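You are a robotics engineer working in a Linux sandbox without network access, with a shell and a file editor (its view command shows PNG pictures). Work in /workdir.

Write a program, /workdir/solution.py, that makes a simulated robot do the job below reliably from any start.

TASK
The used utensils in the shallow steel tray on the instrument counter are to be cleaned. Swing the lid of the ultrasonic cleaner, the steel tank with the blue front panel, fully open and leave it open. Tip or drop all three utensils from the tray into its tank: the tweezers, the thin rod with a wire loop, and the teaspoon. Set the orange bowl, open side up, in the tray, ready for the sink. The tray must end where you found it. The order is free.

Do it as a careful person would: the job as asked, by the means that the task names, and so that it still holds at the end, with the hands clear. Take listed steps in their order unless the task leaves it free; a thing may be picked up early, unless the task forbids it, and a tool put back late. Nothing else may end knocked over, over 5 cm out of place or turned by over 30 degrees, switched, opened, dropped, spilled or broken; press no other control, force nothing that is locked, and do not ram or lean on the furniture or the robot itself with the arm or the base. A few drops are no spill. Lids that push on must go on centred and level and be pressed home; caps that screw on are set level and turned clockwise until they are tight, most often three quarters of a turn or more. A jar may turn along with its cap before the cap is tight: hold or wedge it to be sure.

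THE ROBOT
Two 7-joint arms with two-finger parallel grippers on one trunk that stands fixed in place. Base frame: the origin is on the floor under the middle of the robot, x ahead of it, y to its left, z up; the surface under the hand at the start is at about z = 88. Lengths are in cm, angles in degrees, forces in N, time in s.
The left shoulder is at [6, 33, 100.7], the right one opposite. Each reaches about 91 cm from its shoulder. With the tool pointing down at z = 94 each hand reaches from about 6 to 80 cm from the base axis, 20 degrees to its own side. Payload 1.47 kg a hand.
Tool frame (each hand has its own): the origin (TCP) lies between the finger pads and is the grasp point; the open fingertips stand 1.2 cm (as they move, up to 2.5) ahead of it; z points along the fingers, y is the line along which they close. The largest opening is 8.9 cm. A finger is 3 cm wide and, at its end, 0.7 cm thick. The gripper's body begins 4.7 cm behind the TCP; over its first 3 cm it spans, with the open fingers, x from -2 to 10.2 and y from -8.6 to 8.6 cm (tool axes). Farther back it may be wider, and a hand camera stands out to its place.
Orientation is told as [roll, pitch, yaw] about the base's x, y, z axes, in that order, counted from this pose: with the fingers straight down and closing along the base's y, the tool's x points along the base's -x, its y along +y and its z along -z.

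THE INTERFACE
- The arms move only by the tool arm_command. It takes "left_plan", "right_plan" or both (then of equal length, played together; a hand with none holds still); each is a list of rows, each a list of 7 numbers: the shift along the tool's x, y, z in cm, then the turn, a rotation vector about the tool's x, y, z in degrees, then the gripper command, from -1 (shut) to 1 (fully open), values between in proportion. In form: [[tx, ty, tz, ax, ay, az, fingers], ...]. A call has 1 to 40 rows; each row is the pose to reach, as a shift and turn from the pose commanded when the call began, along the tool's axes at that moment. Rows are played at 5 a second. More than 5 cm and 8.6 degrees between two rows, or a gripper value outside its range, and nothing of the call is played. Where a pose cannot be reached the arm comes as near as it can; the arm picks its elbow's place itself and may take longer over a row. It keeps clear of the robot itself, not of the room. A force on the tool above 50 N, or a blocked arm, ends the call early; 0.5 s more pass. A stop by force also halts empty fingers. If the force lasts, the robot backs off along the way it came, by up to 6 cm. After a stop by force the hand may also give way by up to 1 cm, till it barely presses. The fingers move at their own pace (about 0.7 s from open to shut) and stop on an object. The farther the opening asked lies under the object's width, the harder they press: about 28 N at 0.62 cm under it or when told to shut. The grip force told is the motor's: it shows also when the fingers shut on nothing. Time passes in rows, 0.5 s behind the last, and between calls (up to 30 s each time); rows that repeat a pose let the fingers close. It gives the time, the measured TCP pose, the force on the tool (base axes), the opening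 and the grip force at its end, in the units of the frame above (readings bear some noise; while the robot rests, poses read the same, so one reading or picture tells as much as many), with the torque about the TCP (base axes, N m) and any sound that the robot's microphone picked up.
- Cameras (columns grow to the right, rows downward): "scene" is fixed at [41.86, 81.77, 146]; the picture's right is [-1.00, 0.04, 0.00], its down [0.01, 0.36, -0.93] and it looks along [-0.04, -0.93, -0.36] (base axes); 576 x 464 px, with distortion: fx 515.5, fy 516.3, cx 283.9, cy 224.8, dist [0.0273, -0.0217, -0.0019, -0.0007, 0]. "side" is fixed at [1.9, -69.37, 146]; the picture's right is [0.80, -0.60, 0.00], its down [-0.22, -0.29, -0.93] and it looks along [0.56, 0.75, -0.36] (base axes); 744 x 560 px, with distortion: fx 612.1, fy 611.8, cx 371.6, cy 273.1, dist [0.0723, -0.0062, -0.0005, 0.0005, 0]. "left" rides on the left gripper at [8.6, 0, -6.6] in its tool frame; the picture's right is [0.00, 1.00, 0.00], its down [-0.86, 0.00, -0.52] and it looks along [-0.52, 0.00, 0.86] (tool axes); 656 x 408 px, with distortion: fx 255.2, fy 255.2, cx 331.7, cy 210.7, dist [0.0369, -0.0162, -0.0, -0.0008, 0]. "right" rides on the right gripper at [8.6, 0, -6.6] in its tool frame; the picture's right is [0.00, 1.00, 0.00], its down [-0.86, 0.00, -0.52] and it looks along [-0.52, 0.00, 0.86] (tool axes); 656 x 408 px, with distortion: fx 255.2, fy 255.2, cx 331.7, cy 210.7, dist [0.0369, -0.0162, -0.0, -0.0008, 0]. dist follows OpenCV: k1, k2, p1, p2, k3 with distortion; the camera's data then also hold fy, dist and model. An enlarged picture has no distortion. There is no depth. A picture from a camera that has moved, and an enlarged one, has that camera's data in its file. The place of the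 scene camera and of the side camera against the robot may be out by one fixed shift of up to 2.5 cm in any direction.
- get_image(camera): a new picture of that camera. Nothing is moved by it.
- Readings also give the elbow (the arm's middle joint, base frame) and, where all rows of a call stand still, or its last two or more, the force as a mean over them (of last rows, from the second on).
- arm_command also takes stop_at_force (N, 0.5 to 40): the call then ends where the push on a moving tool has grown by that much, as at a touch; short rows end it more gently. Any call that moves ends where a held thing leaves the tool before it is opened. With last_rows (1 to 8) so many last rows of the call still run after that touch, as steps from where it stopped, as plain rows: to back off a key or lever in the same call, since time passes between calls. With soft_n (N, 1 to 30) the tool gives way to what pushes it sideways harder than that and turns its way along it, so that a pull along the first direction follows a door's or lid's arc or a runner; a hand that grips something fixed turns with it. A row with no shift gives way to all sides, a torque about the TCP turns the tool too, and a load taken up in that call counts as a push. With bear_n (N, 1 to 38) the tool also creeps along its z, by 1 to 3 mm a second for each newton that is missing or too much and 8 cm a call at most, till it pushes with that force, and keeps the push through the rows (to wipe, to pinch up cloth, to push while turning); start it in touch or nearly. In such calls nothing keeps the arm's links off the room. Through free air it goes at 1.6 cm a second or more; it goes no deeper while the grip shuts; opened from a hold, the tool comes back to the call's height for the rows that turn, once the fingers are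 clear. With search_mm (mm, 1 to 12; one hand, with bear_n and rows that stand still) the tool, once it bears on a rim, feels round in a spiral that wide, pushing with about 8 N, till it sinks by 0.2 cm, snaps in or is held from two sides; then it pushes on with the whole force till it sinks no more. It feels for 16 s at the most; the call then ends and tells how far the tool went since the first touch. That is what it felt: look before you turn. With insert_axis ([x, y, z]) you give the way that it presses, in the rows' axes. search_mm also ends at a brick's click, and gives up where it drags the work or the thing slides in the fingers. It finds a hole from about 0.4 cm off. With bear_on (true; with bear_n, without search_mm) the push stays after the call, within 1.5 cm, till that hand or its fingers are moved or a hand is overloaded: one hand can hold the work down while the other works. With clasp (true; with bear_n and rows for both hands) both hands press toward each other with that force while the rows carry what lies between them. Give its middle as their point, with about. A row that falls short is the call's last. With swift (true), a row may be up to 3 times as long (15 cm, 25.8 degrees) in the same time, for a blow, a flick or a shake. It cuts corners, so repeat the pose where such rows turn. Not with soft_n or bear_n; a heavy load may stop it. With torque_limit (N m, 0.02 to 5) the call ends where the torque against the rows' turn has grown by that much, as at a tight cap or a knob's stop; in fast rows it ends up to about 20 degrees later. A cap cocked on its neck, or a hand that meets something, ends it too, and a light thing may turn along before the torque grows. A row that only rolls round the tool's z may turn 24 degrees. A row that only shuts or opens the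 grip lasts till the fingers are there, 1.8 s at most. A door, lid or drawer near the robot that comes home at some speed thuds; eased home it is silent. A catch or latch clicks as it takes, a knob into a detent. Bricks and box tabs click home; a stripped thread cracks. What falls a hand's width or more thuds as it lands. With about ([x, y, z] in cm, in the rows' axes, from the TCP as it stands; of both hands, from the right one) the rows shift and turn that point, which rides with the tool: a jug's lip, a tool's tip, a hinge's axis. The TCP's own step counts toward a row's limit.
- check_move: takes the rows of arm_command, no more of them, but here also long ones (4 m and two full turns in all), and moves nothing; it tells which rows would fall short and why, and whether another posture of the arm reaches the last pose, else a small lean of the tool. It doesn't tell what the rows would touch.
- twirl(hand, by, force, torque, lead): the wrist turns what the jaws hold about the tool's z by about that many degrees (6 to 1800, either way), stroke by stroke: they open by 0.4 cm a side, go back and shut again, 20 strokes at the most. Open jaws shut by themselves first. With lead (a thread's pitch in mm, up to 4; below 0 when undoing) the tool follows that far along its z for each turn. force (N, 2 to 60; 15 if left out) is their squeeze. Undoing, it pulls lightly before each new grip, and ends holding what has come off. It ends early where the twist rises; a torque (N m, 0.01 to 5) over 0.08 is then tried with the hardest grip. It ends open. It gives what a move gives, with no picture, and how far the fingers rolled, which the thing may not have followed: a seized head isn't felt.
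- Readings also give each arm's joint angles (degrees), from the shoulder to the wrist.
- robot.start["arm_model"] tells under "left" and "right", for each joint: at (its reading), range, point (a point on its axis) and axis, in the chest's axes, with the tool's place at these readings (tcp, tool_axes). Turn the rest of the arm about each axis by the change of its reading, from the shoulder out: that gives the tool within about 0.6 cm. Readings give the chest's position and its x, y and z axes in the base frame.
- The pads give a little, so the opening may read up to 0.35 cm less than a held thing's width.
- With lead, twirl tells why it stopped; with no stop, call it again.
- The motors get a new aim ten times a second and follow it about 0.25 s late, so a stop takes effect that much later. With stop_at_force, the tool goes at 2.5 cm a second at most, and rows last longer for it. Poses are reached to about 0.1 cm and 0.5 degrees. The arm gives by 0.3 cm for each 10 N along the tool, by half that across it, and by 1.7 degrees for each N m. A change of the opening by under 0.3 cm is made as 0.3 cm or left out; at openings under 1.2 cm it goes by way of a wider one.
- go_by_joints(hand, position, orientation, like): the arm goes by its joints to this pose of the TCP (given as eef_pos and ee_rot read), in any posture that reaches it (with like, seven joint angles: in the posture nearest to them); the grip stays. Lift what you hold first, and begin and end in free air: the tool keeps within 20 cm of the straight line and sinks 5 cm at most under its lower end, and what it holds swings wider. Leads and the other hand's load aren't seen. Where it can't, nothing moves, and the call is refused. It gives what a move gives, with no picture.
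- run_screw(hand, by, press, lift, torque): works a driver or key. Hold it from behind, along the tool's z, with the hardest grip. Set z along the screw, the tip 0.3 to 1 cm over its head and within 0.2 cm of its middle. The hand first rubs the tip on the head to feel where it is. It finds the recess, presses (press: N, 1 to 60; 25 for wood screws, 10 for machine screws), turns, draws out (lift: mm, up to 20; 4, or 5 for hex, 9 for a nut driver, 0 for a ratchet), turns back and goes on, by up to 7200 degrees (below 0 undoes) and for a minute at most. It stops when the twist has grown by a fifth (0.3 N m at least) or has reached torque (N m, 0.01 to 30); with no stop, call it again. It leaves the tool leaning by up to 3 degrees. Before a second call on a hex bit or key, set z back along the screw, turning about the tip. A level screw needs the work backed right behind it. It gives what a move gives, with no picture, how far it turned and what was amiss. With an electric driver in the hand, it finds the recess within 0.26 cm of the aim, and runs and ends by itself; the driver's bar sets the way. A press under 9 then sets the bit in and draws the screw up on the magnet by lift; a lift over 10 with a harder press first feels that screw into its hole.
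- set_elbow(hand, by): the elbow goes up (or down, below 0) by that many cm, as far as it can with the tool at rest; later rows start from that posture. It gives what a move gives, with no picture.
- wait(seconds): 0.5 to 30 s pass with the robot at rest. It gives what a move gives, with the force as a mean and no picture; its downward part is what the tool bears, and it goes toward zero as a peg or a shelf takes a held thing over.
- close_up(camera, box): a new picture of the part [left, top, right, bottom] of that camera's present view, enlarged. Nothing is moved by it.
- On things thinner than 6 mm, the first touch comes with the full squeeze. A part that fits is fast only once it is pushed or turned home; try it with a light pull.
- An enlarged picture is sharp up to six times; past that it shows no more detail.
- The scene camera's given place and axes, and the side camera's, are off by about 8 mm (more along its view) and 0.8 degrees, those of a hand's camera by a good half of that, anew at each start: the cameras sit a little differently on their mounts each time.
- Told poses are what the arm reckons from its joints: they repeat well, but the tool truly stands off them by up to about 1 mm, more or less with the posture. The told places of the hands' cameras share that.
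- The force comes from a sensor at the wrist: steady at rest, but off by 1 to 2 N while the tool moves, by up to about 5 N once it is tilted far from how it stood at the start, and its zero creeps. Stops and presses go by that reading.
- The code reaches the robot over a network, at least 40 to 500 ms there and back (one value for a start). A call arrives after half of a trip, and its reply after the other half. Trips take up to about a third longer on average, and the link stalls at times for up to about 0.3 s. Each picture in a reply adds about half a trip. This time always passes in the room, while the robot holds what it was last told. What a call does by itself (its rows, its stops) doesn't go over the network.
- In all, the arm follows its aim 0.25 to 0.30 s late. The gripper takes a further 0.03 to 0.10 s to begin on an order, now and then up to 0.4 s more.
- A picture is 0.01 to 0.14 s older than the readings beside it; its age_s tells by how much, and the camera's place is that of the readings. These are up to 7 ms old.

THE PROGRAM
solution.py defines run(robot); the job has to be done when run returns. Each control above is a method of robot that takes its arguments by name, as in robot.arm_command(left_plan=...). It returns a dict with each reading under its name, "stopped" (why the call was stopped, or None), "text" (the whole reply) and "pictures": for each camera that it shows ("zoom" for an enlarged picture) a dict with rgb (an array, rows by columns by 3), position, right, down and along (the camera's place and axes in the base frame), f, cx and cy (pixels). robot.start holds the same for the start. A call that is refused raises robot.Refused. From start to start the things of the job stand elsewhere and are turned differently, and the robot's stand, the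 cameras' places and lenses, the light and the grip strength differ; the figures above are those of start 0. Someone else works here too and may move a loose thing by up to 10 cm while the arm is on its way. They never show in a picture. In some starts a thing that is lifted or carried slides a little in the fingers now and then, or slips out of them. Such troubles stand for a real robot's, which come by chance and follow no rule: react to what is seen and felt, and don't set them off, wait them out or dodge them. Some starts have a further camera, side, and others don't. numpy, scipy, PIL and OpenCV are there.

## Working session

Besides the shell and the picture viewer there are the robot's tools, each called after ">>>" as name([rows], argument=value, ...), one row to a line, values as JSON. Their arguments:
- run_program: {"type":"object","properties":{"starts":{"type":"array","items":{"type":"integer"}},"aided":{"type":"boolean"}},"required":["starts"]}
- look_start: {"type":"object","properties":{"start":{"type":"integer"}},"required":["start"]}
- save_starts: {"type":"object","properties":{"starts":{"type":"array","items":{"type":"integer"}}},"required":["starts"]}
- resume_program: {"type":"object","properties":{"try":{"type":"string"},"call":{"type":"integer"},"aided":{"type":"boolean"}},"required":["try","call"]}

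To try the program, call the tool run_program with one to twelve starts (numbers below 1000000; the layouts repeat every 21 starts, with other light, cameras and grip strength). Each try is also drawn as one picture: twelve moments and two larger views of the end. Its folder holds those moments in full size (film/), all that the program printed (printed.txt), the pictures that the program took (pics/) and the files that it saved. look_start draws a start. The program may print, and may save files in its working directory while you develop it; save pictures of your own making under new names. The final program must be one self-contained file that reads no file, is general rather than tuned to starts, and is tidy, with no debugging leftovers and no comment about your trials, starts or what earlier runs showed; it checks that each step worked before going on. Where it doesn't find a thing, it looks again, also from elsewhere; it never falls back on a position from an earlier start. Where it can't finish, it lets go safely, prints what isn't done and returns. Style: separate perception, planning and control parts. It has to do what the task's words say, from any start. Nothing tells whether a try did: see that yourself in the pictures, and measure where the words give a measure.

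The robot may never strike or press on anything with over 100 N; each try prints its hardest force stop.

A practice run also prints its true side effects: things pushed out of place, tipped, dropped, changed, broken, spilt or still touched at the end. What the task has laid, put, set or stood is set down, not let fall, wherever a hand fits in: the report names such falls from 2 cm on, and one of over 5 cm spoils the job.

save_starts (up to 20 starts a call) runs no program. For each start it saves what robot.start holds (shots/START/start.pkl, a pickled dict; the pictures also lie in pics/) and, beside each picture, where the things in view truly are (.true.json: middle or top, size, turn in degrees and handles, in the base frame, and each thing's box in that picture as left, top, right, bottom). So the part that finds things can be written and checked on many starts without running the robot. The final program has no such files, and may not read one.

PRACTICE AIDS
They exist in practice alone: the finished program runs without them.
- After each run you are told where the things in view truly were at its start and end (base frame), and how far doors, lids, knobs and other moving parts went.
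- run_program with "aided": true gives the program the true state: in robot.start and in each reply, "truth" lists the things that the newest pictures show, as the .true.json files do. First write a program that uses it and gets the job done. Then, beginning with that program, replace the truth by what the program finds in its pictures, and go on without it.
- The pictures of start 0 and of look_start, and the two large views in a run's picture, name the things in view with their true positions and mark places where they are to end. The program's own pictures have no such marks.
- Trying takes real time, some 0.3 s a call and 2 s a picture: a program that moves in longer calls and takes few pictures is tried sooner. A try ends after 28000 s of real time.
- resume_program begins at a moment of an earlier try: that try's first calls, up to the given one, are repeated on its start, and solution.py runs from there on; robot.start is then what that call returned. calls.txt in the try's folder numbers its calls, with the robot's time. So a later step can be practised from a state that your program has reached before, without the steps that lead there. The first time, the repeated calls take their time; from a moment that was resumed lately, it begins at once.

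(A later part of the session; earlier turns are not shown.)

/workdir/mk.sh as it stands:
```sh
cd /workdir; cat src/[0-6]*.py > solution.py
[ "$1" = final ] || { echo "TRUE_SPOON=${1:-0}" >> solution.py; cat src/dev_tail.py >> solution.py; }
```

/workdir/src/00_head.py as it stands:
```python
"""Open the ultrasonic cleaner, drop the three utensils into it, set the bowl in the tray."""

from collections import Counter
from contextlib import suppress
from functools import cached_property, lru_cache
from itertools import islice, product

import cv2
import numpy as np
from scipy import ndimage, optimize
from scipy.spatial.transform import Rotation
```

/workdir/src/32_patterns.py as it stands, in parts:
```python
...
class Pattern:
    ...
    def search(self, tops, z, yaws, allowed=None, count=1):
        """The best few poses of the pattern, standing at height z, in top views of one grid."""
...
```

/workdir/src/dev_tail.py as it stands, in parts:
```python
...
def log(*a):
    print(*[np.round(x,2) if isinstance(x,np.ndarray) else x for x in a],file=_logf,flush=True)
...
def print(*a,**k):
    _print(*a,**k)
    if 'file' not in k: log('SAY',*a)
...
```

>>> run_program(starts=[50,51,52,53,54,55,56], aided=true)

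```text
start 50: the program ran to its end; ended at 245 s after 116 calls; force stops 0; side effects: none; picture: runs/015_start50/film.png
truly, at the start (base frame, cm): ultrasonic cleaner lid middle [64.7, 2.4, 106.5], turned to -0.0 degrees (shut 0.0, open 100.0); used tweezers middle [41.5, -5.0, 88.8], turned 93.0 degrees; ultrasonic cleaner middle [64.7, 2.3, 97.0], turned -178.0 degrees; used extractor middle [36.5, -5.0, 88.7], turned 93.0 degrees; teaspoon middle [34.5, -5.0, 89.1], turned 90.0 degrees; orange mask bowl middle [40.9, 17.4, 90.6], turned -148.0 degrees; used instrument tray middle [39.0, -5.0, 89.2], turned 90.0 degrees
truly, at the end (base frame, cm): ultrasonic cleaner lid middle [65.0, -7.6, 115.1], turned to 100.0 degrees (shut 0.0, open 100.0); used tweezers middle [65.5, -0.1, 97.8], turned -162.0 degrees; ultrasonic cleaner middle [64.7, 2.3, 97.0], turned -178.0 degrees; used extractor middle [64.6, 2.1, 97.7], turned 0.0 degrees; teaspoon middle [68.3, 3.8, 98.2], turned -174.0 degrees; orange mask bowl middle [38.8, -5.3, 91.0], turned -149.0 degrees; used instrument tray middle [39.0, -5.0, 89.2], turned 90.0 degrees; tweezers pouch middle [46.0, 39.0, 88.5], turned -90.0 degrees; extractor pouch middle [46.0, 50.0, 88.5], turned -86.0 degrees
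truly, parts that move: ultrasonic cleaner lid turns from 0 (shut) to 100 (open) degrees: -0 at the start, -0 to 100 on the way, 100 at the end; ultrasonic cleaner start button slides from 0 (shut) to 2 (open) mm: -0 at the start, -0 to -0 on the way, -0 at the end; pouch sealer seconds dial turns from 0 (shut) to 120 (open) degrees: 0 at the start, 0 to 0 on the way, 0 at the end; ultrasonic cleaner minutes dial turns from 0 (shut) to 120 (open) degrees: 0 at the start, 0 to 0 on the way, 0 at the end; disinfectant spray trigger turns from 0 (shut) to 20 (open) degrees: -0 at the start, -0 to -0 on the way, -0 at the end
Done.

start 51: the program ran to its end; ended at 275 s after 118 calls; force stops 0; side effects: none; picture: runs/015_start51/film.png
truly, at the start (base frame, cm): ultrasonic cleaner lid middle [57.7, -16.5, 106.5], turned to -0.0 degrees (shut 0.0, open 100.0); used tweezers middle [36.5, -5.0, 88.8], turned 93.0 degrees; ultrasonic cleaner middle [57.8, -16.5, 97.0], turned -99.0 degrees; used extractor middle [31.5, -5.0, 88.7], turned 93.0 degrees; teaspoon middle [29.5, -5.0, 89.1], turned 90.0 degrees; orange mask bowl middle [44.6, 16.3, 90.6], turned 5.0 degrees; used instrument tray middle [34.0, -5.0, 89.2], turned 90.0 degrees; ultrasonic cleaner start button middle [48.1, -24.1, 93.0], slid to -0.0 (shut 0.0, open 0.2)
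truly, at the end (base frame, cm): ultrasonic cleaner lid middle [67.6, -18.1, 115.1], turned to 100.0 degrees (shut 0.0, open 100.0); used tweezers middle [56.2, -16.0, 97.8], turned 76.0 degrees; ultrasonic cleaner middle [57.8, -16.5, 97.0], turned -99.0 degrees; used extractor middle [57.9, -16.5, 97.7], turned 77.0 degrees; teaspoon middle [56.0, -16.1, 98.4], turned 57.0 degrees; orange mask bowl middle [33.9, -5.3, 91.0], turned 4.0 degrees; used instrument tray middle [34.0, -5.0, 89.2], turned 90.0 degrees; ultrasonic cleaner start button middle [48.1, -24.1, 93.0], slid to -0.0 (shut 0.0, open 0.2); tweezers pouch middle [41.0, 39.0, 88.5], turned -90.0 degrees; pouch sealer seconds dial middle [49.5, 57.3, 93.8], turned to 0.0 degrees (shut 0.0, open 120.0); extractor pouch middle [41.0, 50.0, 88.5], turned -86.0 degrees; tap spout middle [70.7, -59.0, 113.0], turned to 0.0 degrees (shut 0.0, open 60.0); disinfectant spray trigger middle [76.1, 37.0, 106.0], turned to -0.0 degrees (shut 0.0, open 20.0)
truly, parts that move: ultrasonic cleaner lid turns from 0 (shut) to 100 (open) degrees: -0 at the start, -0 to 100 on the way, 100 at the end; ultrasonic cleaner start button slides from 0 (shut) to 2 (open) mm: -0 at the start, -0 to -0 on the way, -0 at the end; ultrasonic cleaner minutes dial turns from 0 (shut) to 120 (open) degrees: 0 at the start, 0 to 0 on the way, 0 at the end; tap spout turns from 0 (shut) to 60 (open) degrees: 0 at the start, 0 to 0 on the way, 0 at the end; pouch sealer seconds dial turns from 0 (shut) to 120 (open) degrees: 0 at the start, 0 to 0 on the way, 0 at the end; disinfectant spray trigger turns from 0 (shut) to 20 (open) degrees: -0 at the start, -0 to -0 on the way, -0 at the end; instrument counter tray door turns from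 0 (shut) to 100 (open) degrees: 0 at the start, 0 to 0 on the way, 0 at the end; instrument counter pouch top drawer slides from 0 (shut) to 368 (open) mm: 0 at the start, 0 to 0 on the way, 0 at the end
Done.

start 52: the program ran to its end; ended at 235 s after 117 calls; force stops 0; side effects: none; picture: runs/015_start52/film.png
truly, at the start (base frame, cm): ultrasonic cleaner lid middle [55.7, -2.4, 106.5], turned to -0.0 degrees (shut 0.0, open 100.0); used tweezers middle [36.5, 0.0, 88.8], turned 93.0 degrees; ultrasonic cleaner middle [55.8, -2.4, 97.0], turned -91.0 degrees; used extractor middle [31.5, 0.0, 88.7], turned 93.0 degrees; teaspoon middle [29.5, 0.0, 89.1], turned 90.0 degrees; orange mask bowl middle [37.0, 25.5, 90.6], turned 51.0 degrees; used instrument tray middle [34.0, 0.0, 89.2], turned 90.0 degrees; ultrasonic cleaner minutes dial middle [46.7, 5.8, 93.0], turned to 0.0 degrees (shut 0.0, open 120.0)
truly, at the end (base frame, cm): ultrasonic cleaner lid middle [65.8, -2.6, 115.1], turned to 100.0 degrees (shut 0.0, open 100.0); used tweezers middle [56.5, -2.0, 97.8], turned 88.0 degrees; ultrasonic cleaner middle [55.8, -2.4, 97.0], turned -91.0 degrees; used extractor middle [54.9, -3.2, 97.7], turned 85.0 degrees; teaspoon middle [51.1, -3.9, 97.9], turned 98.0 degrees; orange mask bowl middle [34.1, -0.4, 91.0], turned 48.0 degrees; used instrument tray middle [34.0, 0.0, 89.2], turned 90.0 degrees; tweezers pouch middle [41.0, 44.0, 88.5], turned -90.0 degrees; tap spout middle [70.7, -54.0, 113.0], turned to 0.0 degrees (shut 0.0, open 60.0); extractor pouch middle [41.0, 55.0, 88.5], turned -86.0 degrees; pouch sealer seconds dial middle [49.5, 62.3, 93.8], turned to 0.0 degrees (shut 0.0, open 120.0);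 ultrasonic cleaner start button middle [47.2, -11.2, 93.0], slid to -0.0 (shut 0.0, open 0.2); measuring jug middle [64.6, 25.6, 95.5], turned -170.0 degrees; disinfectant spray trigger middle [76.1, 42.0, 106.0], turned to -0.0 degrees (shut 0.0, open 20.0)
truly, parts that move: ultrasonic cleaner lid turns from 0 (shut) to 100 (open) degrees: -0 at the start, -0 to 100 on the way, 100 at the end; ultrasonic cleaner minutes dial turns from 0 (shut) to 120 (open) degrees: 0 at the start, 0 to 0 on the way, 0 at the end; ultrasonic cleaner start button slides from 0 (shut) to 2 (open) mm: -0 at the start, -0 to -0 on the way, -0 at the end; pouch sealer seconds dial turns from 0 (shut) to 120 (open) degrees: 0 at the start, 0 to 0 on the way, 0 at the end; disinfectant spray trigger turns from 0 (shut) to 20 (open) degrees: -0 at the start, -0 to -0 on the way, -0 at the end; tap spout turns from 0 (shut) to 60 (open) degrees: 0 at the start, 0 to 0 on the way, 0 at the end; instrument counter tray door turns from 0 (shut) to 100 (open) degrees: 0 at the start, 0 to 0 on the way, 0 at the end; instrument counter pouch top drawer slides from 0 (shut) to 368 (open) mm: 0 at the start, 0 to 0 on the way, 0 at the end
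Done.

start 53: the program ran to its end; ended at 267 s after 135 calls; force stops 0; side effects: none; picture: runs/015_start53/film.png
truly, at the start (base frame, cm): ultrasonic cleaner lid middle [62.3, -16.1, 106.5], turned to -0.0 degrees (shut 0.0, open 100.0); used tweezers middle [41.5, -10.0, 88.8], turned 93.0 degrees; ultrasonic cleaner middle [62.4, -16.2, 97.0], turned -102.0 degrees; used extractor middle [36.5, -10.0, 88.7], turned 93.0 degrees; teaspoon middle [34.5, -10.0, 89.1], turned 90.0 degrees; orange mask bowl middle [36.6, 19.4, 90.6], turned 106.0 degrees; used instrument tray middle [39.0, -10.0, 89.2], turned 90.0 degrees
truly, at the end (base frame, cm): ultrasonic cleaner lid middle [72.1, -18.3, 115.1], turned to 100.0 degrees (shut 0.0, open 100.0); used tweezers middle [62.0, -15.2, 97.8], turned 70.0 degrees; ultrasonic cleaner middle [62.4, -16.2, 97.0], turned -102.0 degrees; used extractor middle [59.0, -17.3, 97.7], turned 100.0 degrees; teaspoon middle [62.4, -16.9, 98.6], turned 80.0 degrees; orange mask bowl middle [38.9, -10.4, 91.0], turned 106.0 degrees; used instrument tray middle [39.0, -10.0, 89.2], turned 90.0 degrees; tweezers pouch middle [46.0, 34.0, 88.5], turned -90.0 degrees; ultrasonic cleaner start button middle [52.3, -23.2, 93.0], slid to -0.0 (shut 0.0, open 0.2); pouch sealer seconds dial middle [54.5, 52.3, 93.8], turned to 0.0 degrees (shut 0.0, open 120.0); extractor pouch middle [46.0, 45.0, 88.5], turned -86.0 degrees
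truly, parts that move: ultrasonic cleaner lid turns from 0 (shut) to 100 (open) degrees: -0 at the start, -0 to 100 on the way, 100 at the end; ultrasonic cleaner minutes dial turns from 0 (shut) to 120 (open) degrees: 0 at the start, 0 to 0 on the way, 0 at the end; ultrasonic cleaner start button slides from 0 (shut) to 2 (open) mm: -0 at the start, -0 to -0 on the way, -0 at the end; pouch sealer seconds dial turns from 0 (shut) to 120 (open) degrees: 0 at the start, 0 to 0 on the way, 0 at the end; disinfectant spray trigger turns from 0 (shut) to 20 (open) degrees: -0 at the start, -0 to -0 on the way, -0 at the end; instrument counter tray door turns from 0 (shut) to 100 (open) degrees: 0 at the start, 0 to 0 on the way, 0 at the end; instrument counter pouch top drawer slides from 0 (shut) to 368 (open) mm: 0 at the start, 0 to 0 on the way, 0 at the end; instrument counter pouch second drawer slides from 0 (shut) to 368 (open) mm: 0 at the start, 0 to 0 on the way, 0 at the end
A step failed: the held thing slipped out of the fingers.
Done.

start 54: the program ran to its end; ended at 245 s after 117 calls; force stops 0; side effects: none; picture: runs/015_start54/film.png
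truly, at the start (base frame, cm): ultrasonic cleaner lid middle [57.9, 0.0, 106.5], turned to -0.0 degrees (shut 0.0, open 100.0); used tweezers middle [36.5, 0.0, 88.8], turned 93.0 degrees; ultrasonic cleaner middle [58.0, 0.0, 97.0], turned -90.0 degrees; used extractor middle [31.5, 0.0, 88.7], turned 93.0 degrees; teaspoon middle [29.5, 0.0, 89.1], turned 90.0 degrees; orange mask bowl middle [35.1, 29.1, 90.6], turned 150.0 degrees; used instrument tray middle [34.0, 0.0, 89.2], turned 90.0 degrees; ultrasonic cleaner minutes dial middle [48.7, 8.0, 93.0], turned to 0.0 degrees (shut 0.0, open 120.0)
truly, at the end (base frame, cm): ultrasonic cleaner lid middle [68.0, 0.0, 115.1], turned to 100.0 degrees (shut 0.0, open 100.0); used tweezers middle [59.4, 0.0, 97.8], turned 56.0 degrees; ultrasonic cleaner middle [58.0, 0.0, 97.0], turned -90.0 degrees; used extractor middle [53.7, -0.8, 97.7], turned 96.0 degrees; teaspoon middle [59.2, -0.9, 98.1], turned 89.0 degrees; orange mask bowl middle [33.8, -0.4, 91.0], turned 148.0 degrees; used instrument tray middle [34.0, 0.0, 89.2], turned 90.0 degrees; tweezers pouch middle [41.0, 44.0, 88.5], turned -90.0 degrees; tap spout middle [70.7, -54.0, 113.0], turned to 0.0 degrees (shut 0.0, open 60.0); extractor pouch middle [41.0, 55.0, 88.5], turned -86.0 degrees; pouch sealer seconds dial middle [49.5, 62.3, 93.8], turned to 0.0 degrees (shut 0.0, open 120.0); measuring jug middle [64.6, 25.6, 95.5], turned -170.0 degrees
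truly, parts that move: ultrasonic cleaner lid turns from 0 (shut) to 100 (open) degrees: -0 at the start, -0 to 100 on the way, 100 at the end; ultrasonic cleaner minutes dial turns from 0 (shut) to 120 (open) degrees: 0 at the start, 0 to 0 on the way, 0 at the end; ultrasonic cleaner start button slides from 0 (shut) to 2 (open) mm: -0 at the start, -0 to -0 on the way, -0 at the end; pouch sealer seconds dial turns from 0 (shut) to 120 (open) degrees: 0 at the start, 0 to 0 on the way, 0 at the end; disinfectant spray trigger turns from 0 (shut) to 20 (open) degrees: -0 at the start, -0 to -0 on the way, -0 at the end; tap spout turns from 0 (shut) to 60 (open) degrees: 0 at the start, 0 to 0 on the way, 0 at the end; instrument counter tray door turns from 0 (shut) to 100 (open) degrees: 0 at the start, 0 to 0 on the way, 0 at the end; instrument counter pouch top drawer slides from 0 (shut) to 368 (open) mm: 0 at the start, 0 to 0 on the way, 0 at the end
Done.

start 55: the program ran to its end; ended at 237 s after 118 calls; force stops 0; side effects: none; picture: runs/015_start55/film.png
truly, at the start (base frame, cm): ultrasonic cleaner lid middle [58.9, -4.9, 106.5], turned to -0.0 degrees (shut 0.0, open 100.0); used tweezers middle [36.5, 0.0, 88.8], turned 93.0 degrees; ultrasonic cleaner middle [59.0, -4.9, 97.0], turned -99.0 degrees; used extractor middle [31.5, 0.0, 88.7], turned 93.0 degrees; teaspoon middle [29.5, 0.0, 89.1], turned 90.0 degrees; orange mask bowl middle [35.3, 19.0, 90.6], turned 69.0 degrees; used instrument tray middle [34.0, 0.0, 89.2], turned 90.0 degrees; ultrasonic cleaner start button middle [49.3, -12.5, 93.0], slid to -0.0 (shut 0.0, open 0.2)
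truly, at the end (base frame, cm): ultrasonic cleaner lid middle [68.8, -6.4, 115.1], turned to 100.0 degrees (shut 0.0, open 100.0); used tweezers middle [59.2, -4.4, 97.8], turned 77.0 degrees; ultrasonic cleaner middle [59.0, -4.9, 97.0], turned -99.0 degrees; used extractor middle [56.8, -5.2, 97.7], turned 73.0 degrees; teaspoon middle [57.8, -5.6, 98.4], turned 80.0 degrees; orange mask bowl middle [33.9, -0.5, 91.0], turned 67.0 degrees; used instrument tray middle [34.0, 0.0, 89.2], turned 90.0 degrees; tweezers pouch middle [41.0, 44.0, 88.5], turned -90.0 degrees; tap spout middle [70.7, -54.0, 113.0], turned to 0.0 degrees (shut 0.0, open 60.0); extractor pouch middle [41.0, 55.0, 88.5], turned -86.0 degrees; pouch sealer seconds dial middle [49.5, 62.3, 93.8], turned to 0.0 degrees (shut 0.0, open 120.0); ultrasonic cleaner start button middle [49.3, -12.5, 93.0], slid to -0.0 (shut 0.0, open 0.2); measuring jug middle [64.6, 25.6, 95.5], turned -170.0 degrees; disinfectant spray trigger middle [76.1, 42.0, 106.0], turned to -0.0 degrees (shut 0.0, open 20.0)
truly, parts that move: ultrasonic cleaner lid turns from 0 (shut) to 100 (open) degrees: -0 at the start, -0 to 100 on the way, 100 at the end; ultrasonic cleaner start button slides from 0 (shut) to 2 (open) mm: -0 at the start, -0 to -0 on the way, -0 at the end; ultrasonic cleaner minutes dial turns from 0 (shut) to 120 (open) degrees: 0 at the start, 0 to 0 on the way, 0 at the end; tap spout turns from 0 (shut) to 60 (open) degrees: 0 at the start, 0 to 0 on the way, 0 at the end; pouch sealer seconds dial turns from 0 (shut) to 120 (open) degrees: 0 at the start, 0 to 0 on the way, 0 at the end; disinfectant spray trigger turns from 0 (shut) to 20 (open) degrees: -0 at the start, -0 to -0 on the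 way, -0 at the end; instrument counter tray door turns from 0 (shut) to 100 (open) degrees: 0 at the start, 0 to 0 on the way, 0 at the end; instrument counter pouch top drawer slides from 0 (shut) to 368 (open) mm: 0 at the start, 0 to 0 on the way, 0 at the end
Done.

start 56: the program ran to its end; ended at 280 s after 134 calls; force stops 0; side effects: none; picture: runs/015_start56/film.png
truly, at the start (base frame, cm): ultrasonic cleaner lid middle [57.3, -1.9, 106.5], turned to -0.0 degrees (shut 0.0, open 100.0); used tweezers middle [36.5, -5.0, 88.8], turned 93.0 degrees; ultrasonic cleaner middle [57.3, -2.1, 97.0], turned -174.0 degrees; used extractor middle [31.5, -5.0, 88.7], turned 93.0 degrees; teaspoon middle [29.5, -5.0, 89.1], turned 90.0 degrees; orange mask bowl middle [35.2, 21.3, 90.6], turned -130.0 degrees; used instrument tray middle [34.0, -5.0, 89.2], turned 90.0 degrees; ultrasonic cleaner start button middle [47.5, 5.3, 93.0], slid to -0.0 (shut 0.0, open 0.2)
truly, at the end (base frame, cm): ultrasonic cleaner lid middle [58.4, -12.0, 115.1], turned to 100.0 degrees (shut 0.0, open 100.0); used tweezers middle [57.2, -2.1, 97.8], turned -172.0 degrees; ultrasonic cleaner middle [57.4, -2.1, 97.0], turned -174.0 degrees; used extractor middle [57.1, -5.5, 97.7], turned 172.0 degrees; teaspoon middle [57.6, 3.4, 97.9], turned -171.0 degrees; orange mask bowl middle [33.9, -4.8, 91.0], turned -130.0 degrees; used instrument tray middle [34.0, -5.0, 89.2], turned 90.0 degrees; tweezers pouch middle [41.0, 39.0, 88.5], turned -90.0 degrees; extractor pouch middle [41.0, 50.0, 88.5], turned -86.0 degrees; tap spout middle [70.7, -59.0, 113.0], turned to 0.0 degrees (shut 0.0, open 60.0); disinfectant spray trigger middle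 [76.1, 37.0, 106.0], turned to -0.0 degrees (shut 0.0, open 20.0)
truly, parts that move: ultrasonic cleaner lid turns from 0 (shut) to 100 (open) degrees: -0 at the start, -0 to 100 on the way, 100 at the end; ultrasonic cleaner start button slides from 0 (shut) to 2 (open) mm: -0 at the start, -0 to -0 on the way, -0 at the end; ultrasonic cleaner minutes dial turns from 0 (shut) to 120 (open) degrees: 0 at the start, 0 to 0 on the way, 0 at the end; tap spout turns from 0 (shut) to 60 (open) degrees: 0 at the start, 0 to 0 on the way, 0 at the end; pouch sealer seconds dial turns from 0 (shut) to 120 (open) degrees: 0 at the start, 0 to 0 on the way, 0 at the end; disinfectant spray trigger turns from 0 (shut) to 20 (open) degrees: -0 at the start, -0 to -0 on the way, -0 at the end; instrument counter tray door turns from 0 (shut) to 100 (open) degrees: 0 at the start, 0 to 0 on the way, 0 at the end
A step failed: the held thing slipped out of the fingers.
Done.
```

```bash
cd /workdir; for s in 53 56; do f=runs/015_start$s/log.txt; n=$(grep -n "SAY" $f | head -1 | cut -d: -f1); echo == $s; sed -n "$((n-11)),$((n))p" $f | sed 's/ q \[[^]]*\]//' | cut -c1-120; done; python3 - <<'E'
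import re,glob
for f in sorted(glob.glob('/workdir/runs/015*/log.txt')):
    z=[eval(re.search(r"F (\[[^]]*\])",l).group(1))[2] for l in open(f) if ' T [' in l and abs(float(re.search(r"\[[^,]*, [^,]*, ([^]]*)\]",l).group(1)))<100]
    print(f[-15:-8],[round(a-b,1) for a,b in zip(z[::2],z[1::2])],[l.split(')')[-1].strip() for l in open(f) if 'find_tank' in l][:3],[l.split(')')[-1].strip() for l in open(f) if 'find_cleaner' in l])
E
grep -h "find_tray" runs/015*/log.txt | awk -F'[][]' '{print $4}' | awk '{print $1}' | sort | uniq -c | tr '\n' ' '
```

```text
== 53
  #63 132.7 r 1 [36.74, -13.47, 91.4] [0, 20, -87] F [0.2, -0.1, -0.2] g 1.23 
  #64 133.9 r 2 [36.72, -13.45, 91.4] [0, 20, -87] F [0.1, -0.2, -0.2] g 0.61 
  #65 135.2 r 3 [36.68, -13.95, 92.81] [0, 20, -87] F [0.6, 0.1, 0.0] g 0.61 
      truth used extractor [36.5, -10.6, 90.1] 92.0 0 None
  #66 136.3 l 0 [35.95, 37.99, 125.94] [0, 45, -180] F [-0.9, 0.6, 0.9] T [-0.07, 0.0, -0.06] g 8.87 
  #66 136.3 r 0 [36.68, -13.93, 92.8] [0, 20, -87] F [0.5, -0.1, -0.3] T [0.01, 0.07, 0.02] g 0.61 
  #67 137.7 r 4 [36.86, -14.99, 95.65] [0, 20, -87] F [0.5, -0.1, -0.3] g 0.61 
      truth used extractor [36.7, -11.6, 92.9] 92.0 0 None
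  #68 139.9 r 18 [36.74, -15.01, 111.96] [0, 20, -87] F [0.1, -0.1, -0.2] g 0.0 stopped in row 7 (right hand): the held 
      truth used extractor [36.3, -16.9, 90.1] 94.0 14 None
  #69 140.9 r 2 [36.7, -14.99, 116.0] [0, 20, -87] F [0.3, 0.0, 0.0] g 0.0 
SAY A step failed: the held thing slipped out of the fingers.
== 56
  #43 98.8 l 2 [36.3, -5.01, 91.15] [-6, 0, 93] F [0.1, 0.2, 0.0] g 1.05 
  #44 100.3 l 4 [36.1, -5.02, 92.64] [-6, 0, 93] F [0.3, 0.2, -0.3] g 1.05 
      truth used tweezers [36.3, -5.0, 90.3] 94.0 1 None
  #45 101.5 l 0 [36.1, -4.95, 92.59] [-6, 0, 93] F [0.2, 0.2, -0.3] T [-0.03, 0.02, 0.0] g 1.05 
  #45 101.5 r 0 [35.97, -38.07, 125.97] [0, 45, 180] F [-0.5, 0.0, 0.3] T [-0.06, -0.06, 0.03] g 8.87 
  #46 103.1 l 4 [35.81, -5.07, 95.71] [-6, 0, 93] F [0.3, 0.1, 0.0] g 0.99 
      truth used tweezers [36.1, -5.1, 92.5] 92.0 11 None
  #47 104.4 l 21 [35.81, -5.02, 96.03] [-6, 0, 95] F [0.4, 0.3, -0.3] g 0.0 stopped in row 1 (left hand): the held thing
      truth used tweezers [35.3, -5.1, 88.8] 73.0 0 None
  #48 106.0 l 2 [35.81, -5.01, 96.02] [-6, 0, 95] F [0.4, 0.2, -0.1] g 2.01 
  #49 107.7 l 5 [35.1, -5.07, 102.01] [-6, 0, 95] F [0.4, 0.2, -0.2] g 2.01 
SAY A step failed: the held thing slipped out of the fingers.
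start50 [0.2, -0.1, 0.7] ['[0.5  0.51 0.93]', '[0.58 0.62 1.57]', '[0.6  0.61 0.92]'] ['[0.78 0.53]', 'SEE find_cleaner None [0.48 0.16]']
start51 [0.3, 0.1, 0.3] ['[0.62 0.62 0.48]', '[0.54 0.66 1.41]', '[0.56 0.6  2.22]'] ['[0.83 0.96]', 'SEE find_cleaner None [0.41 0.17]']
start52 [0.4, 0.4, 0.5] ['[0.56 0.59 0.29]', '[0.68 0.68 0.41]', '[0.58 0.6  2.36]'] ['[0.79 0.89]', 'SEE find_cleaner None [0.5  0.17]']
start53 [0.4, 0.2, 0.3, 0.5] ['[0.5  0.51 1.12]', '[0.55 0.66 2.01]', '[0.59 0.67 2.04]'] ['[0.8  0.99]', 'SEE find_cleaner None [0.38 0.2 ]']
start54 [0.3, 0.3, 0.6] ['[0.63 0.63 0.28]', '[0.59 0.58 2.1 ]', '[0.44 0.55 0.36]'] ['[0.78 0.94]', 'SEE find_cleaner None [0.43 0.28]']
start55 [0.3, 0.1, 0.3] ['[0.59 0.61 0.21]', '[0.62 0.67 0.41]', '[0.53 0.56 2.27]'] ['[0.83 0.83]', 'SEE find_cleaner None [0.47 0.15]']
start56 [0.3, 0.3, 0.5, 0.3] ['[0.54 0.54 0.39]', '[0.5  0.6  1.09]', '[0.54 0.62 1.44]'] ['[0.81 0.63]', 'SEE find_cleaner None [0.5  0.13]']
      1 0.65       1 0.67       2 0.69       4 0.7       6 0.71       4 0.72       5 0.73       2 0.74       4 0.75       5 0.76       2 0.77       2 0.79       2 0.8       2 0.81       2 0.82 
```

```bash
cd /workdir && wc -l src/* tools/* && cat mk.sh && cat src/00_head.py src/10_geometry.py src/20_models.py
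```

```text
     12 src/00_head.py
    110 src/10_geometry.py
    169 src/20_models.py
    103 src/30_views.py
    192 src/32_patterns.py
     68 src/34_utensils.py
    116 src/36_bowl.py
    381 src/40_planning.py
     94 src/50_control.py
    473 src/60_job.py
     58 src/dev_tail.py
      0 tools/__pycache__
      4 tools/ed.py
     43 tools/explib.py
      9 tools/fk.py
     18 tools/geo.py
     18 tools/lib.py
     14 tools/mont.py
    122 tools/old_exp_job.py
     16 tools/planlid.py
     11 tools/shots.py
     12 tools/summ.py
   2043 totalwc: tools/__pycache__: Is a directory
```

```bash
cd /workdir && cat src/30_views.py src/32_patterns.py
```

```text
# ======================================================================================
# Perception
# ======================================================================================

class View:
    """A hand camera's picture, freed of distortion. The mount corrects the camera's told place."""

    def __init__(self, picture, tool, gap, mount=Pose([0, 0, 0])):
        self.tool, self.gap = tool, gap
        self.told = Pose(picture["position"], np.column_stack([picture[k] for k in ("right", "down", "along")]))
        self.camera = self.told * mount
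        self.lens = np.array([[picture["f"], 0, picture["cx"]],
                              [0, picture.get("fy", picture["f"]), picture["cy"]], [0, 0, 1]])
        self.size = picture["rgb"].shape[1::-1]
        columns, rows = cv2.initUndistortRectifyMap(self.lens, np.array(picture.get("dist", np.zeros(5))),
                                                    None, self.lens, self.size, cv2.CV_32FC1)
        self.rgb = cv2.remap(picture["rgb"], columns, rows, cv2.INTER_CUBIC,
                             borderMode=cv2.BORDER_REPLICATE).astype(np.float32)
        cast = np.median((self.rgb[::4, ::4] + 5) / (self.rgb[::4, ::4, 1:2] + 5), axis=(0, 1))
        self.tint = np.clip(cast, 0.8, 1.25)

    def pixels(self, local):
        """Columns and rows of points in the camera's frame."""
        return (local[..., :2] / np.maximum(local[..., 2:], 0.1)) @ self.lens[:2, :2] + self.lens[:2, 2]

    def project(self, points):
        return self.pixels(self.camera.into(points))

    def on_level(self, pixel, z):
        """Where the ray through a pixel meets the level z."""
        ray = self.camera.R @ np.linalg.solve(self.lens, [*pixel, 1.0])
        return self.camera.p + ray * (z - self.camera.p[2]) / ray[2]

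    @cached_property
    def free(self):
        """1 where the picture shows the room, 0 on the hand's own fingers and along the border."""
        mask = np.zeros(self.size[::-1], np.uint8)
        mask[2:-2, 2:-2] = 1
        for box in finger_boxes(self.gap) + palm_boxes(self.gap)[:3]:
            corners = np.array(list(product(*np.reshape(box, (3, 2)) + [-0.2, 0.2])))
            cv2.fillConvexPoly(mask, cv2.convexHull(self.project(self.tool.out(corners)).astype(np.int32)), 0)
        return mask.astype(np.float32)


def sample(image, pixels):
    """Interpolated values of an image at (column, row) places; 0 outside."""
    grid = np.asarray(pixels, np.float32)
    values = cv2.remap(image, grid.reshape(-1, grid.shape[-2], 2), None, cv2.INTER_LINEAR)
    return values.reshape(grid.shape[:-1] + image.shape[2:])


# ---- How a camera truly sits on its hand, told by the outline of the open fingers ----

# Edges of one open finger in the tool frame; the finger lies to the same side of each.
FINGER_EDGES = [((-1.5, 4.44, -2.0), (-1.5, 4.44, 0.7)),
                ((-1.0, 4.44, 1.2), (1.0, 4.44, 1.2)),
                ((1.55, 4.7, 1.2), (1.55, 5.05, 1.2)),
                ((1.55, 5.16, 1.0), (1.55, 5.16, 0.2)),
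                ((0.8, 5.84, 0.0), (0.8, 5.84, -2.0))]
MOUNT_SPREAD = np.array([0.3, 0.3, 0.6, 0.4, 0.4, 0.4])      # cm and degrees


def mount_pose(values):
    return Pose(values[:3], turn(values[3:], 1.0))


def finger_outline(view):
    """Points on the fingers' outline in the told camera frame, and outward normals in the picture."""
    to_camera = view.told.inverse() * view.tool
    points, normals = [], []
    for (start, end), side in product(FINGER_EDGES, (1, -1)):
        line = to_camera.out(np.linspace(start, end, 10) * [1, side, 1])
        across, down = np.ptp(view.pixels(line), axis=0) * np.sign(np.diff(view.pixels(line[[0, -1]]), axis=0)[0])
        points.append(line)
        normals += [side * np.array([down, -across]) / np.hypot(across, down)] * len(line)
    return np.vstack(points), np.array(normals)


def find_mount(views):
    """The correction of a hand camera's told place, from its pictures with the fingers wide open."""
    points, normals = finger_outline(views[0])
    pixels = views[0].pixels
    greys = [cv2.GaussianBlur(view.rgb.mean(axis=2), (0, 0), 0.8) for view in views]
    shifts = np.array(list(product(np.arange(-1.2, 1.21, 0.15), np.arange(-1.2, 1.21, 0.15), np.arange(-2.1, 2.11, 0.15))))
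    places = pixels(points - shifts[:, None])
    contrast = sum(np.clip(np.log((sample(grey, places + 3 * normals) + 8) / (sample(grey, places - 3 * normals) + 8)),
                           -0.7, 0.7) for grey in greys)
    values = np.append(shifts[contrast.mean(axis=1).argmax()], np.zeros(3))
    for reach in (5.0, 2.5):
        steps = np.linspace(-reach, reach, 41)
        places = pixels(mount_pose(values).into(points))
        across = places + steps[:, None, None] * normals
        rises = np.array([sample(grey, across + normals) - sample(grey, across - normals) for grey in greys])
        found, weight = steps[rises.argmax(axis=1)], np.clip(rises.max(axis=1) / 20, 0, 1)

        def misfit(trial):
            moved = np.sum((pixels(mount_pose(trial).into(points)) - places) * normals, axis=1)
            return np.append(weight * (moved - found), 2 * trial / MOUNT_SPREAD)

        values = optimize.least_squares(misfit, values, loss="soft_l1", f_scale=1.0).x
    find_mount.debug = (values, found, weight)
    return mount_pose(values)


# ---- Matching patterns of edges and colour -------------------------------------------

def no_paint(rgb):
    return np.zeros(rgb.shape[:2], np.float32)


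def dark_paint(rgb):
    """How much darker each place is than its surroundings."""
    light = np.log(rgb.mean(axis=2) + 8)
    return np.clip((ndimage.median_filter(light[::3, ::3], 13).repeat(3, 0).repeat(3, 1)
                    [:light.shape[0], :light.shape[1]] - light) / 0.5, 0, 1)


def blue_paint(rgb):
    return np.clip((rgb[..., 2] - rgb[..., 0]) / (rgb.mean(axis=2) + 10) / 0.25 - 0.6, 0, 1)


def brass_paint(rgb):
    """How much yellower each place is than its surroundings."""
    yellow = (rgb[..., 0] - rgb[..., 2]) / (rgb.mean(axis=2) + 15)
    around = ndimage.median_filter(yellow[::4, ::4], 9).repeat(4, 0).repeat(4, 1)
    return np.clip((yellow - around[:yellow.shape[0], :yellow.shape[1]] - 0.04) / 0.2, 0, 1)


class TopView:
    """A picture redrawn as a level at height z would look from above, as edge and paint features."""

    def __init__(self, view, middle, reach, z, cell, paint=no_paint):
        self.eye, self.z, self.cell = view.camera.p, z, cell
        self.corner = np.asarray(middle[:2], float) - reach
        x, y = np.meshgrid(*(low + np.arange(0, 2 * r, cell)
                             for low, r in zip(self.corner, np.broadcast_to(reach, 2))))
        pixels = view.project(np.dstack([x, y, np.full_like(x, z)]))
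        self.free = cv2.erode(sample(view.free, pixels), np.ones((5, 5))) > 0.99
        self.rgb = cv2.GaussianBlur(sample(view.rgb, pixels), (0, 0), 0.7)
        down, across = np.gradient(np.log(self.rgb.mean(axis=2) + 15))
        slope = (across + 1j * down) * self.free
        grain = max(2.5 * np.median(np.abs(slope[self.free])), 0.008) if self.free.any() else 1.0
        edges = slope ** 2 / (np.abs(slope) ** 2 + grain ** 2)
        self.features = np.dstack([edges.real, edges.imag, paint(self.rgb) * self.free,
                                   self.free]).astype(np.float32)

    def read(self, points):
        """Features at the places where the points appear."""
        on_level = self.eye + (points - self.eye) * (self.z - self.eye[2]) / (points[..., 2:] - self.eye[2])
        return sample(self.features, (on_level[..., :2] - self.corner) / self.cell)


class Pattern:
    """Points of a thing with what is expected there: an edge across a normal, or paint."""

    def __init__(self, points, edges, paints):
        self.points, self.edges, self.paints = points, edges, paints

    @classmethod
    def outline(cls, line, weight=1.0, spacing=0.25):
        """An edge along a line given by its corners."""
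        line = np.array(line, float)
        run = np.append(0, np.cumsum(np.linalg.norm(np.diff(line, axis=0), axis=1)))
        stops = np.linspace(0, run[-1], int(run[-1] / spacing) + 2)
        points = np.column_stack([np.interp(stops, run, values) for values in line.T])
        along = np.diff(points, axis=0) @ [1, 1j, 0]
        edges = -(along / np.abs(along)) ** 2 * weight / len(along)
        return cls((points[1:] + points[:-1]) / 2, edges, np.zeros(len(along)))

    @classmethod
    def painted(cls, points, weight):
        points = np.reshape(points, (-1, 3))
        return cls(points, np.zeros(len(points), complex), np.full(len(points), weight / len(points)))

    def __add__(self, other):
        return Pattern(np.vstack([self.points, other.points]), np.append(self.edges, other.edges),
                       np.append(self.paints, other.paints))

    def weights(self, yaw):
        edges = self.edges * np.exp(2j * np.radians(yaw))
        return np.column_stack([edges.real, edges.imag, self.paints])

    def score(self, tops, pose):
        """Agreement with the pictures, as a mean over what they show of the pattern."""
        features = sum(top.read(pose.out(self.points)) for top in tops)
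        seen = max(features[:, 3].mean(), 0.7 * min(len(tops), 2))
        return float(np.sum(features[:, :3] * self.weights(pose.yaw)) / seen)

    def search(self, tops, z, yaws, allowed=None, count=1):
        """The best few poses of the pattern, standing at height z, in top views of one grid."""
        grid = tops[0]
        total = sum(top.features for top in tops)
        features = total[..., :3] / np.maximum(total[..., 3:], min(len(tops), 2))
        half = int(np.linalg.norm(self.points[:, :2], axis=1).max() / grid.cell) + 2
        best, best_yaw = np.full(grid.free.shape, -np.inf), np.zeros(grid.free.shape)
        features = cv2.copyMakeBorder(features, *[half] * 4, cv2.BORDER_CONSTANT)
        for yaw in yaws:
            columns, rows = np.rint((self.points @ turn(UP, yaw).T)[:, :2] / grid.cell + half).astype(int).T
            kernel = np.zeros((2 * half + 1, 2 * half + 1, 3), np.float32)
            np.add.at(kernel, (rows, columns), self.weights(yaw))
            scores = cv2.matchTemplate(features, kernel, cv2.TM_CCORR)
            best_yaw[scores > best] = yaw
            best = np.maximum(best, scores)
        rows, columns = np.nonzero(best == ndimage.maximum_filter(best, 7))
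        poses = (Pose.upright(*grid.corner + grid.cell * np.array([columns[i], rows[i]]), z,
                              best_yaw[rows[i], columns[i]]) for i in np.argsort(-best[rows, columns]))
        return list(islice(filter(allowed, poses), count))

    def refine(self, tops, pose):
        """The best pose nearby, and its score."""
        size = np.linalg.norm(self.points[:, :2], axis=1).max()

        def posed(step):
            return Pose.upright(*pose.p[:2] + step[:2], pose.p[2], pose.yaw + np.degrees(step[2] / size))

        result = optimize.minimize(lambda step: -self.score(tops, posed(step)), np.zeros(3), method="Nelder-Mead",
                                   options={"initial_simplex": np.vstack([np.zeros(3), 1.5 * tops[0].cell * np.eye(3)]),
                                            "xatol": 0.01, "fatol": 1e-3})
        return posed(result.x), -result.fun


def ring(radius, z, count=32):
    angles = np.linspace(0, 2 * np.pi, count + 1)
    return np.column_stack([radius * np.cos(angles), radius * np.sin(angles), np.full(count + 1, z)])


def rounded_box(half_x, half_y, radius, z):
    quarter = ring(radius, 0, 16)
    corners = [quarter[4 * i:4 * i + 5] + [sx * (half_x - radius), sy * (half_y - radius), z]
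               for i, (sx, sy) in enumerate(((1, 1), (-1, 1), (-1, -1), (1, -1)))]
    return np.vstack(corners + [corners[0][:1]])


# ---- The cleaner and the tray --------------------------------------------------------

WORK_MIDDLE, WORK_REACH = np.array([50.0, 0.0]), np.array([32.0, 45.0])
KNOB_TOP, LID_TOP = 21.0, 18.8
KNOB_AHEAD = 5.0             # of the cleaner's middle

KNOB_PATTERN = (Pattern.painted([ring(r, KNOB_TOP - 0.2, 12) for r in (0.3, 0.7, 1.05)], 0.6)
                + Pattern.painted(ring(2.6, KNOB_TOP - 1), -0.6)
                + Pattern.outline(ring(Cleaner.KNOB_RADIUS, KNOB_TOP - 0.2), 0.4))
LID_PATTERN = (Pattern.outline(rounded_box(8.0, 13.0, 1.5, LID_TOP) + [KNOB_AHEAD - 0.1, 0, 0], spacing=0.5)
               + Pattern.painted([(KNOB_AHEAD - Cleaner.HALF_DEPTH, y, z)
                                  for y in range(-11, 12) for z in (2.5, 5.0, 7.5)], 0.5))
MOUTH_PATTERN = (Pattern.outline(rounded_box(6.9, 11.8, 2.0, Cleaner.HEIGHT), 0.6)
                 + Pattern.outline(rounded_box(8.2, 13.1, 0.3, Cleaner.HEIGHT), 0.4))
TRAY_PATTERN = (Pattern.outline(rounded_box(9.7, 6.25, 1.2, Tray.HEIGHT), 0.7)
                + Pattern.outline(rounded_box(9.35, 5.85, 0.9, Tray.FLOOR + 0.1), 0.3))


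def find_cleaner(views):
    """The shut cleaner: a dark knob on the lid's level with the lid's edges and the blue panel around it."""
    knob_tops = [TopView(view, WORK_MIDDLE, WORK_REACH, COUNTER_Z + KNOB_TOP - 0.2, 0.25, dark_paint) for view in views]
    best, best_score = None, 1.05
    find_cleaner.debug = (0, 0)
    for knob in KNOB_PATTERN.search(knob_tops, COUNTER_Z, [0], count=3):
        knob, knob_score = KNOB_PATTERN.refine(knob_tops, knob)
        tops = [TopView(view, knob.p, 25, COUNTER_Z + LID_TOP, 0.25, blue_paint) for view in views]
        yaw = max(range(0, 360, 2), key=lambda a: LID_PATTERN.score(tops, Pose(knob.p, turn(UP, a))))
        lid, lid_score = LID_PATTERN.refine(tops, Pose(knob.p, turn(UP, yaw)))
        find_cleaner.debug = max(find_cleaner.debug, (knob_score, lid_score), key=sum)
        if knob_score > 0.55 and knob_score + lid_score > best_score:
            best, best_score = Cleaner(Pose(knob.p + KNOB_AHEAD * lid.R[:, 0], lid.R)), knob_score + lid_score
    return best


def find_knob(view, cleaner):
    """The cleaner, placed anew by a near picture of its knob; None if the knob isn't about there."""
    expected = cleaner.pose.out([-KNOB_AHEAD, 0, 0])
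    tops = [TopView(view, expected, 7, COUNTER_Z + KNOB_TOP - 0.2, 0.2, dark_paint)]
    knob, score = KNOB_PATTERN.refine(tops, KNOB_PATTERN.search(tops, COUNTER_Z, [0])[0])
    find_knob.debug = score
    return Cleaner(cleaner.pose.shifted(knob.p - expected)) if score > 0.65 else None


def find_tray(views, known=None):
    """The tray, anywhere on the counter or about where it is known to have been."""
    middle, reach = (known.pose.p, 22) if known else (WORK_MIDDLE, WORK_REACH)
    tops = [TopView(view, middle, reach, COUNTER_Z + Tray.HEIGHT, 0.25) for view in views]
    found = [TRAY_PATTERN.refine(tops, pose) for pose in TRAY_PATTERN.search(tops, COUNTER_Z, range(0, 180, 3), count=3)]
    pose, score = max(found, key=lambda pair: pair[1] + (0.08 if known and norm(pair[0].p - known.pose.p) < 0.8 else 0))
    find_tray.debug = sorted([round(s, 2) for _, s in found])[::-1]
    return Tray(pose) if score > 0.5 else None


def find_tank(views, cleaner):
    """The open cleaner: where it was, unless its mouth clearly shows elsewhere."""
    tops = [TopView(view, cleaner.pose.p, 24, COUNTER_Z + Cleaner.HEIGHT, 0.25) for view in views]
    score = MOUTH_PATTERN.refine(tops, cleaner.pose)[1]
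    yaws = cleaner.pose.yaw + np.arange(-30, 31, 3)
    pose, best = MOUTH_PATTERN.refine(tops, MOUTH_PATTERN.search(tops, COUNTER_Z, yaws)[0])
    find_tank.debug = (score, best, norm(pose.p - cleaner.pose.p))
    return Cleaner(pose if best > max(0.5, score + 0.2) else cleaner.pose, Cleaner.OPEN_ANGLE)
```

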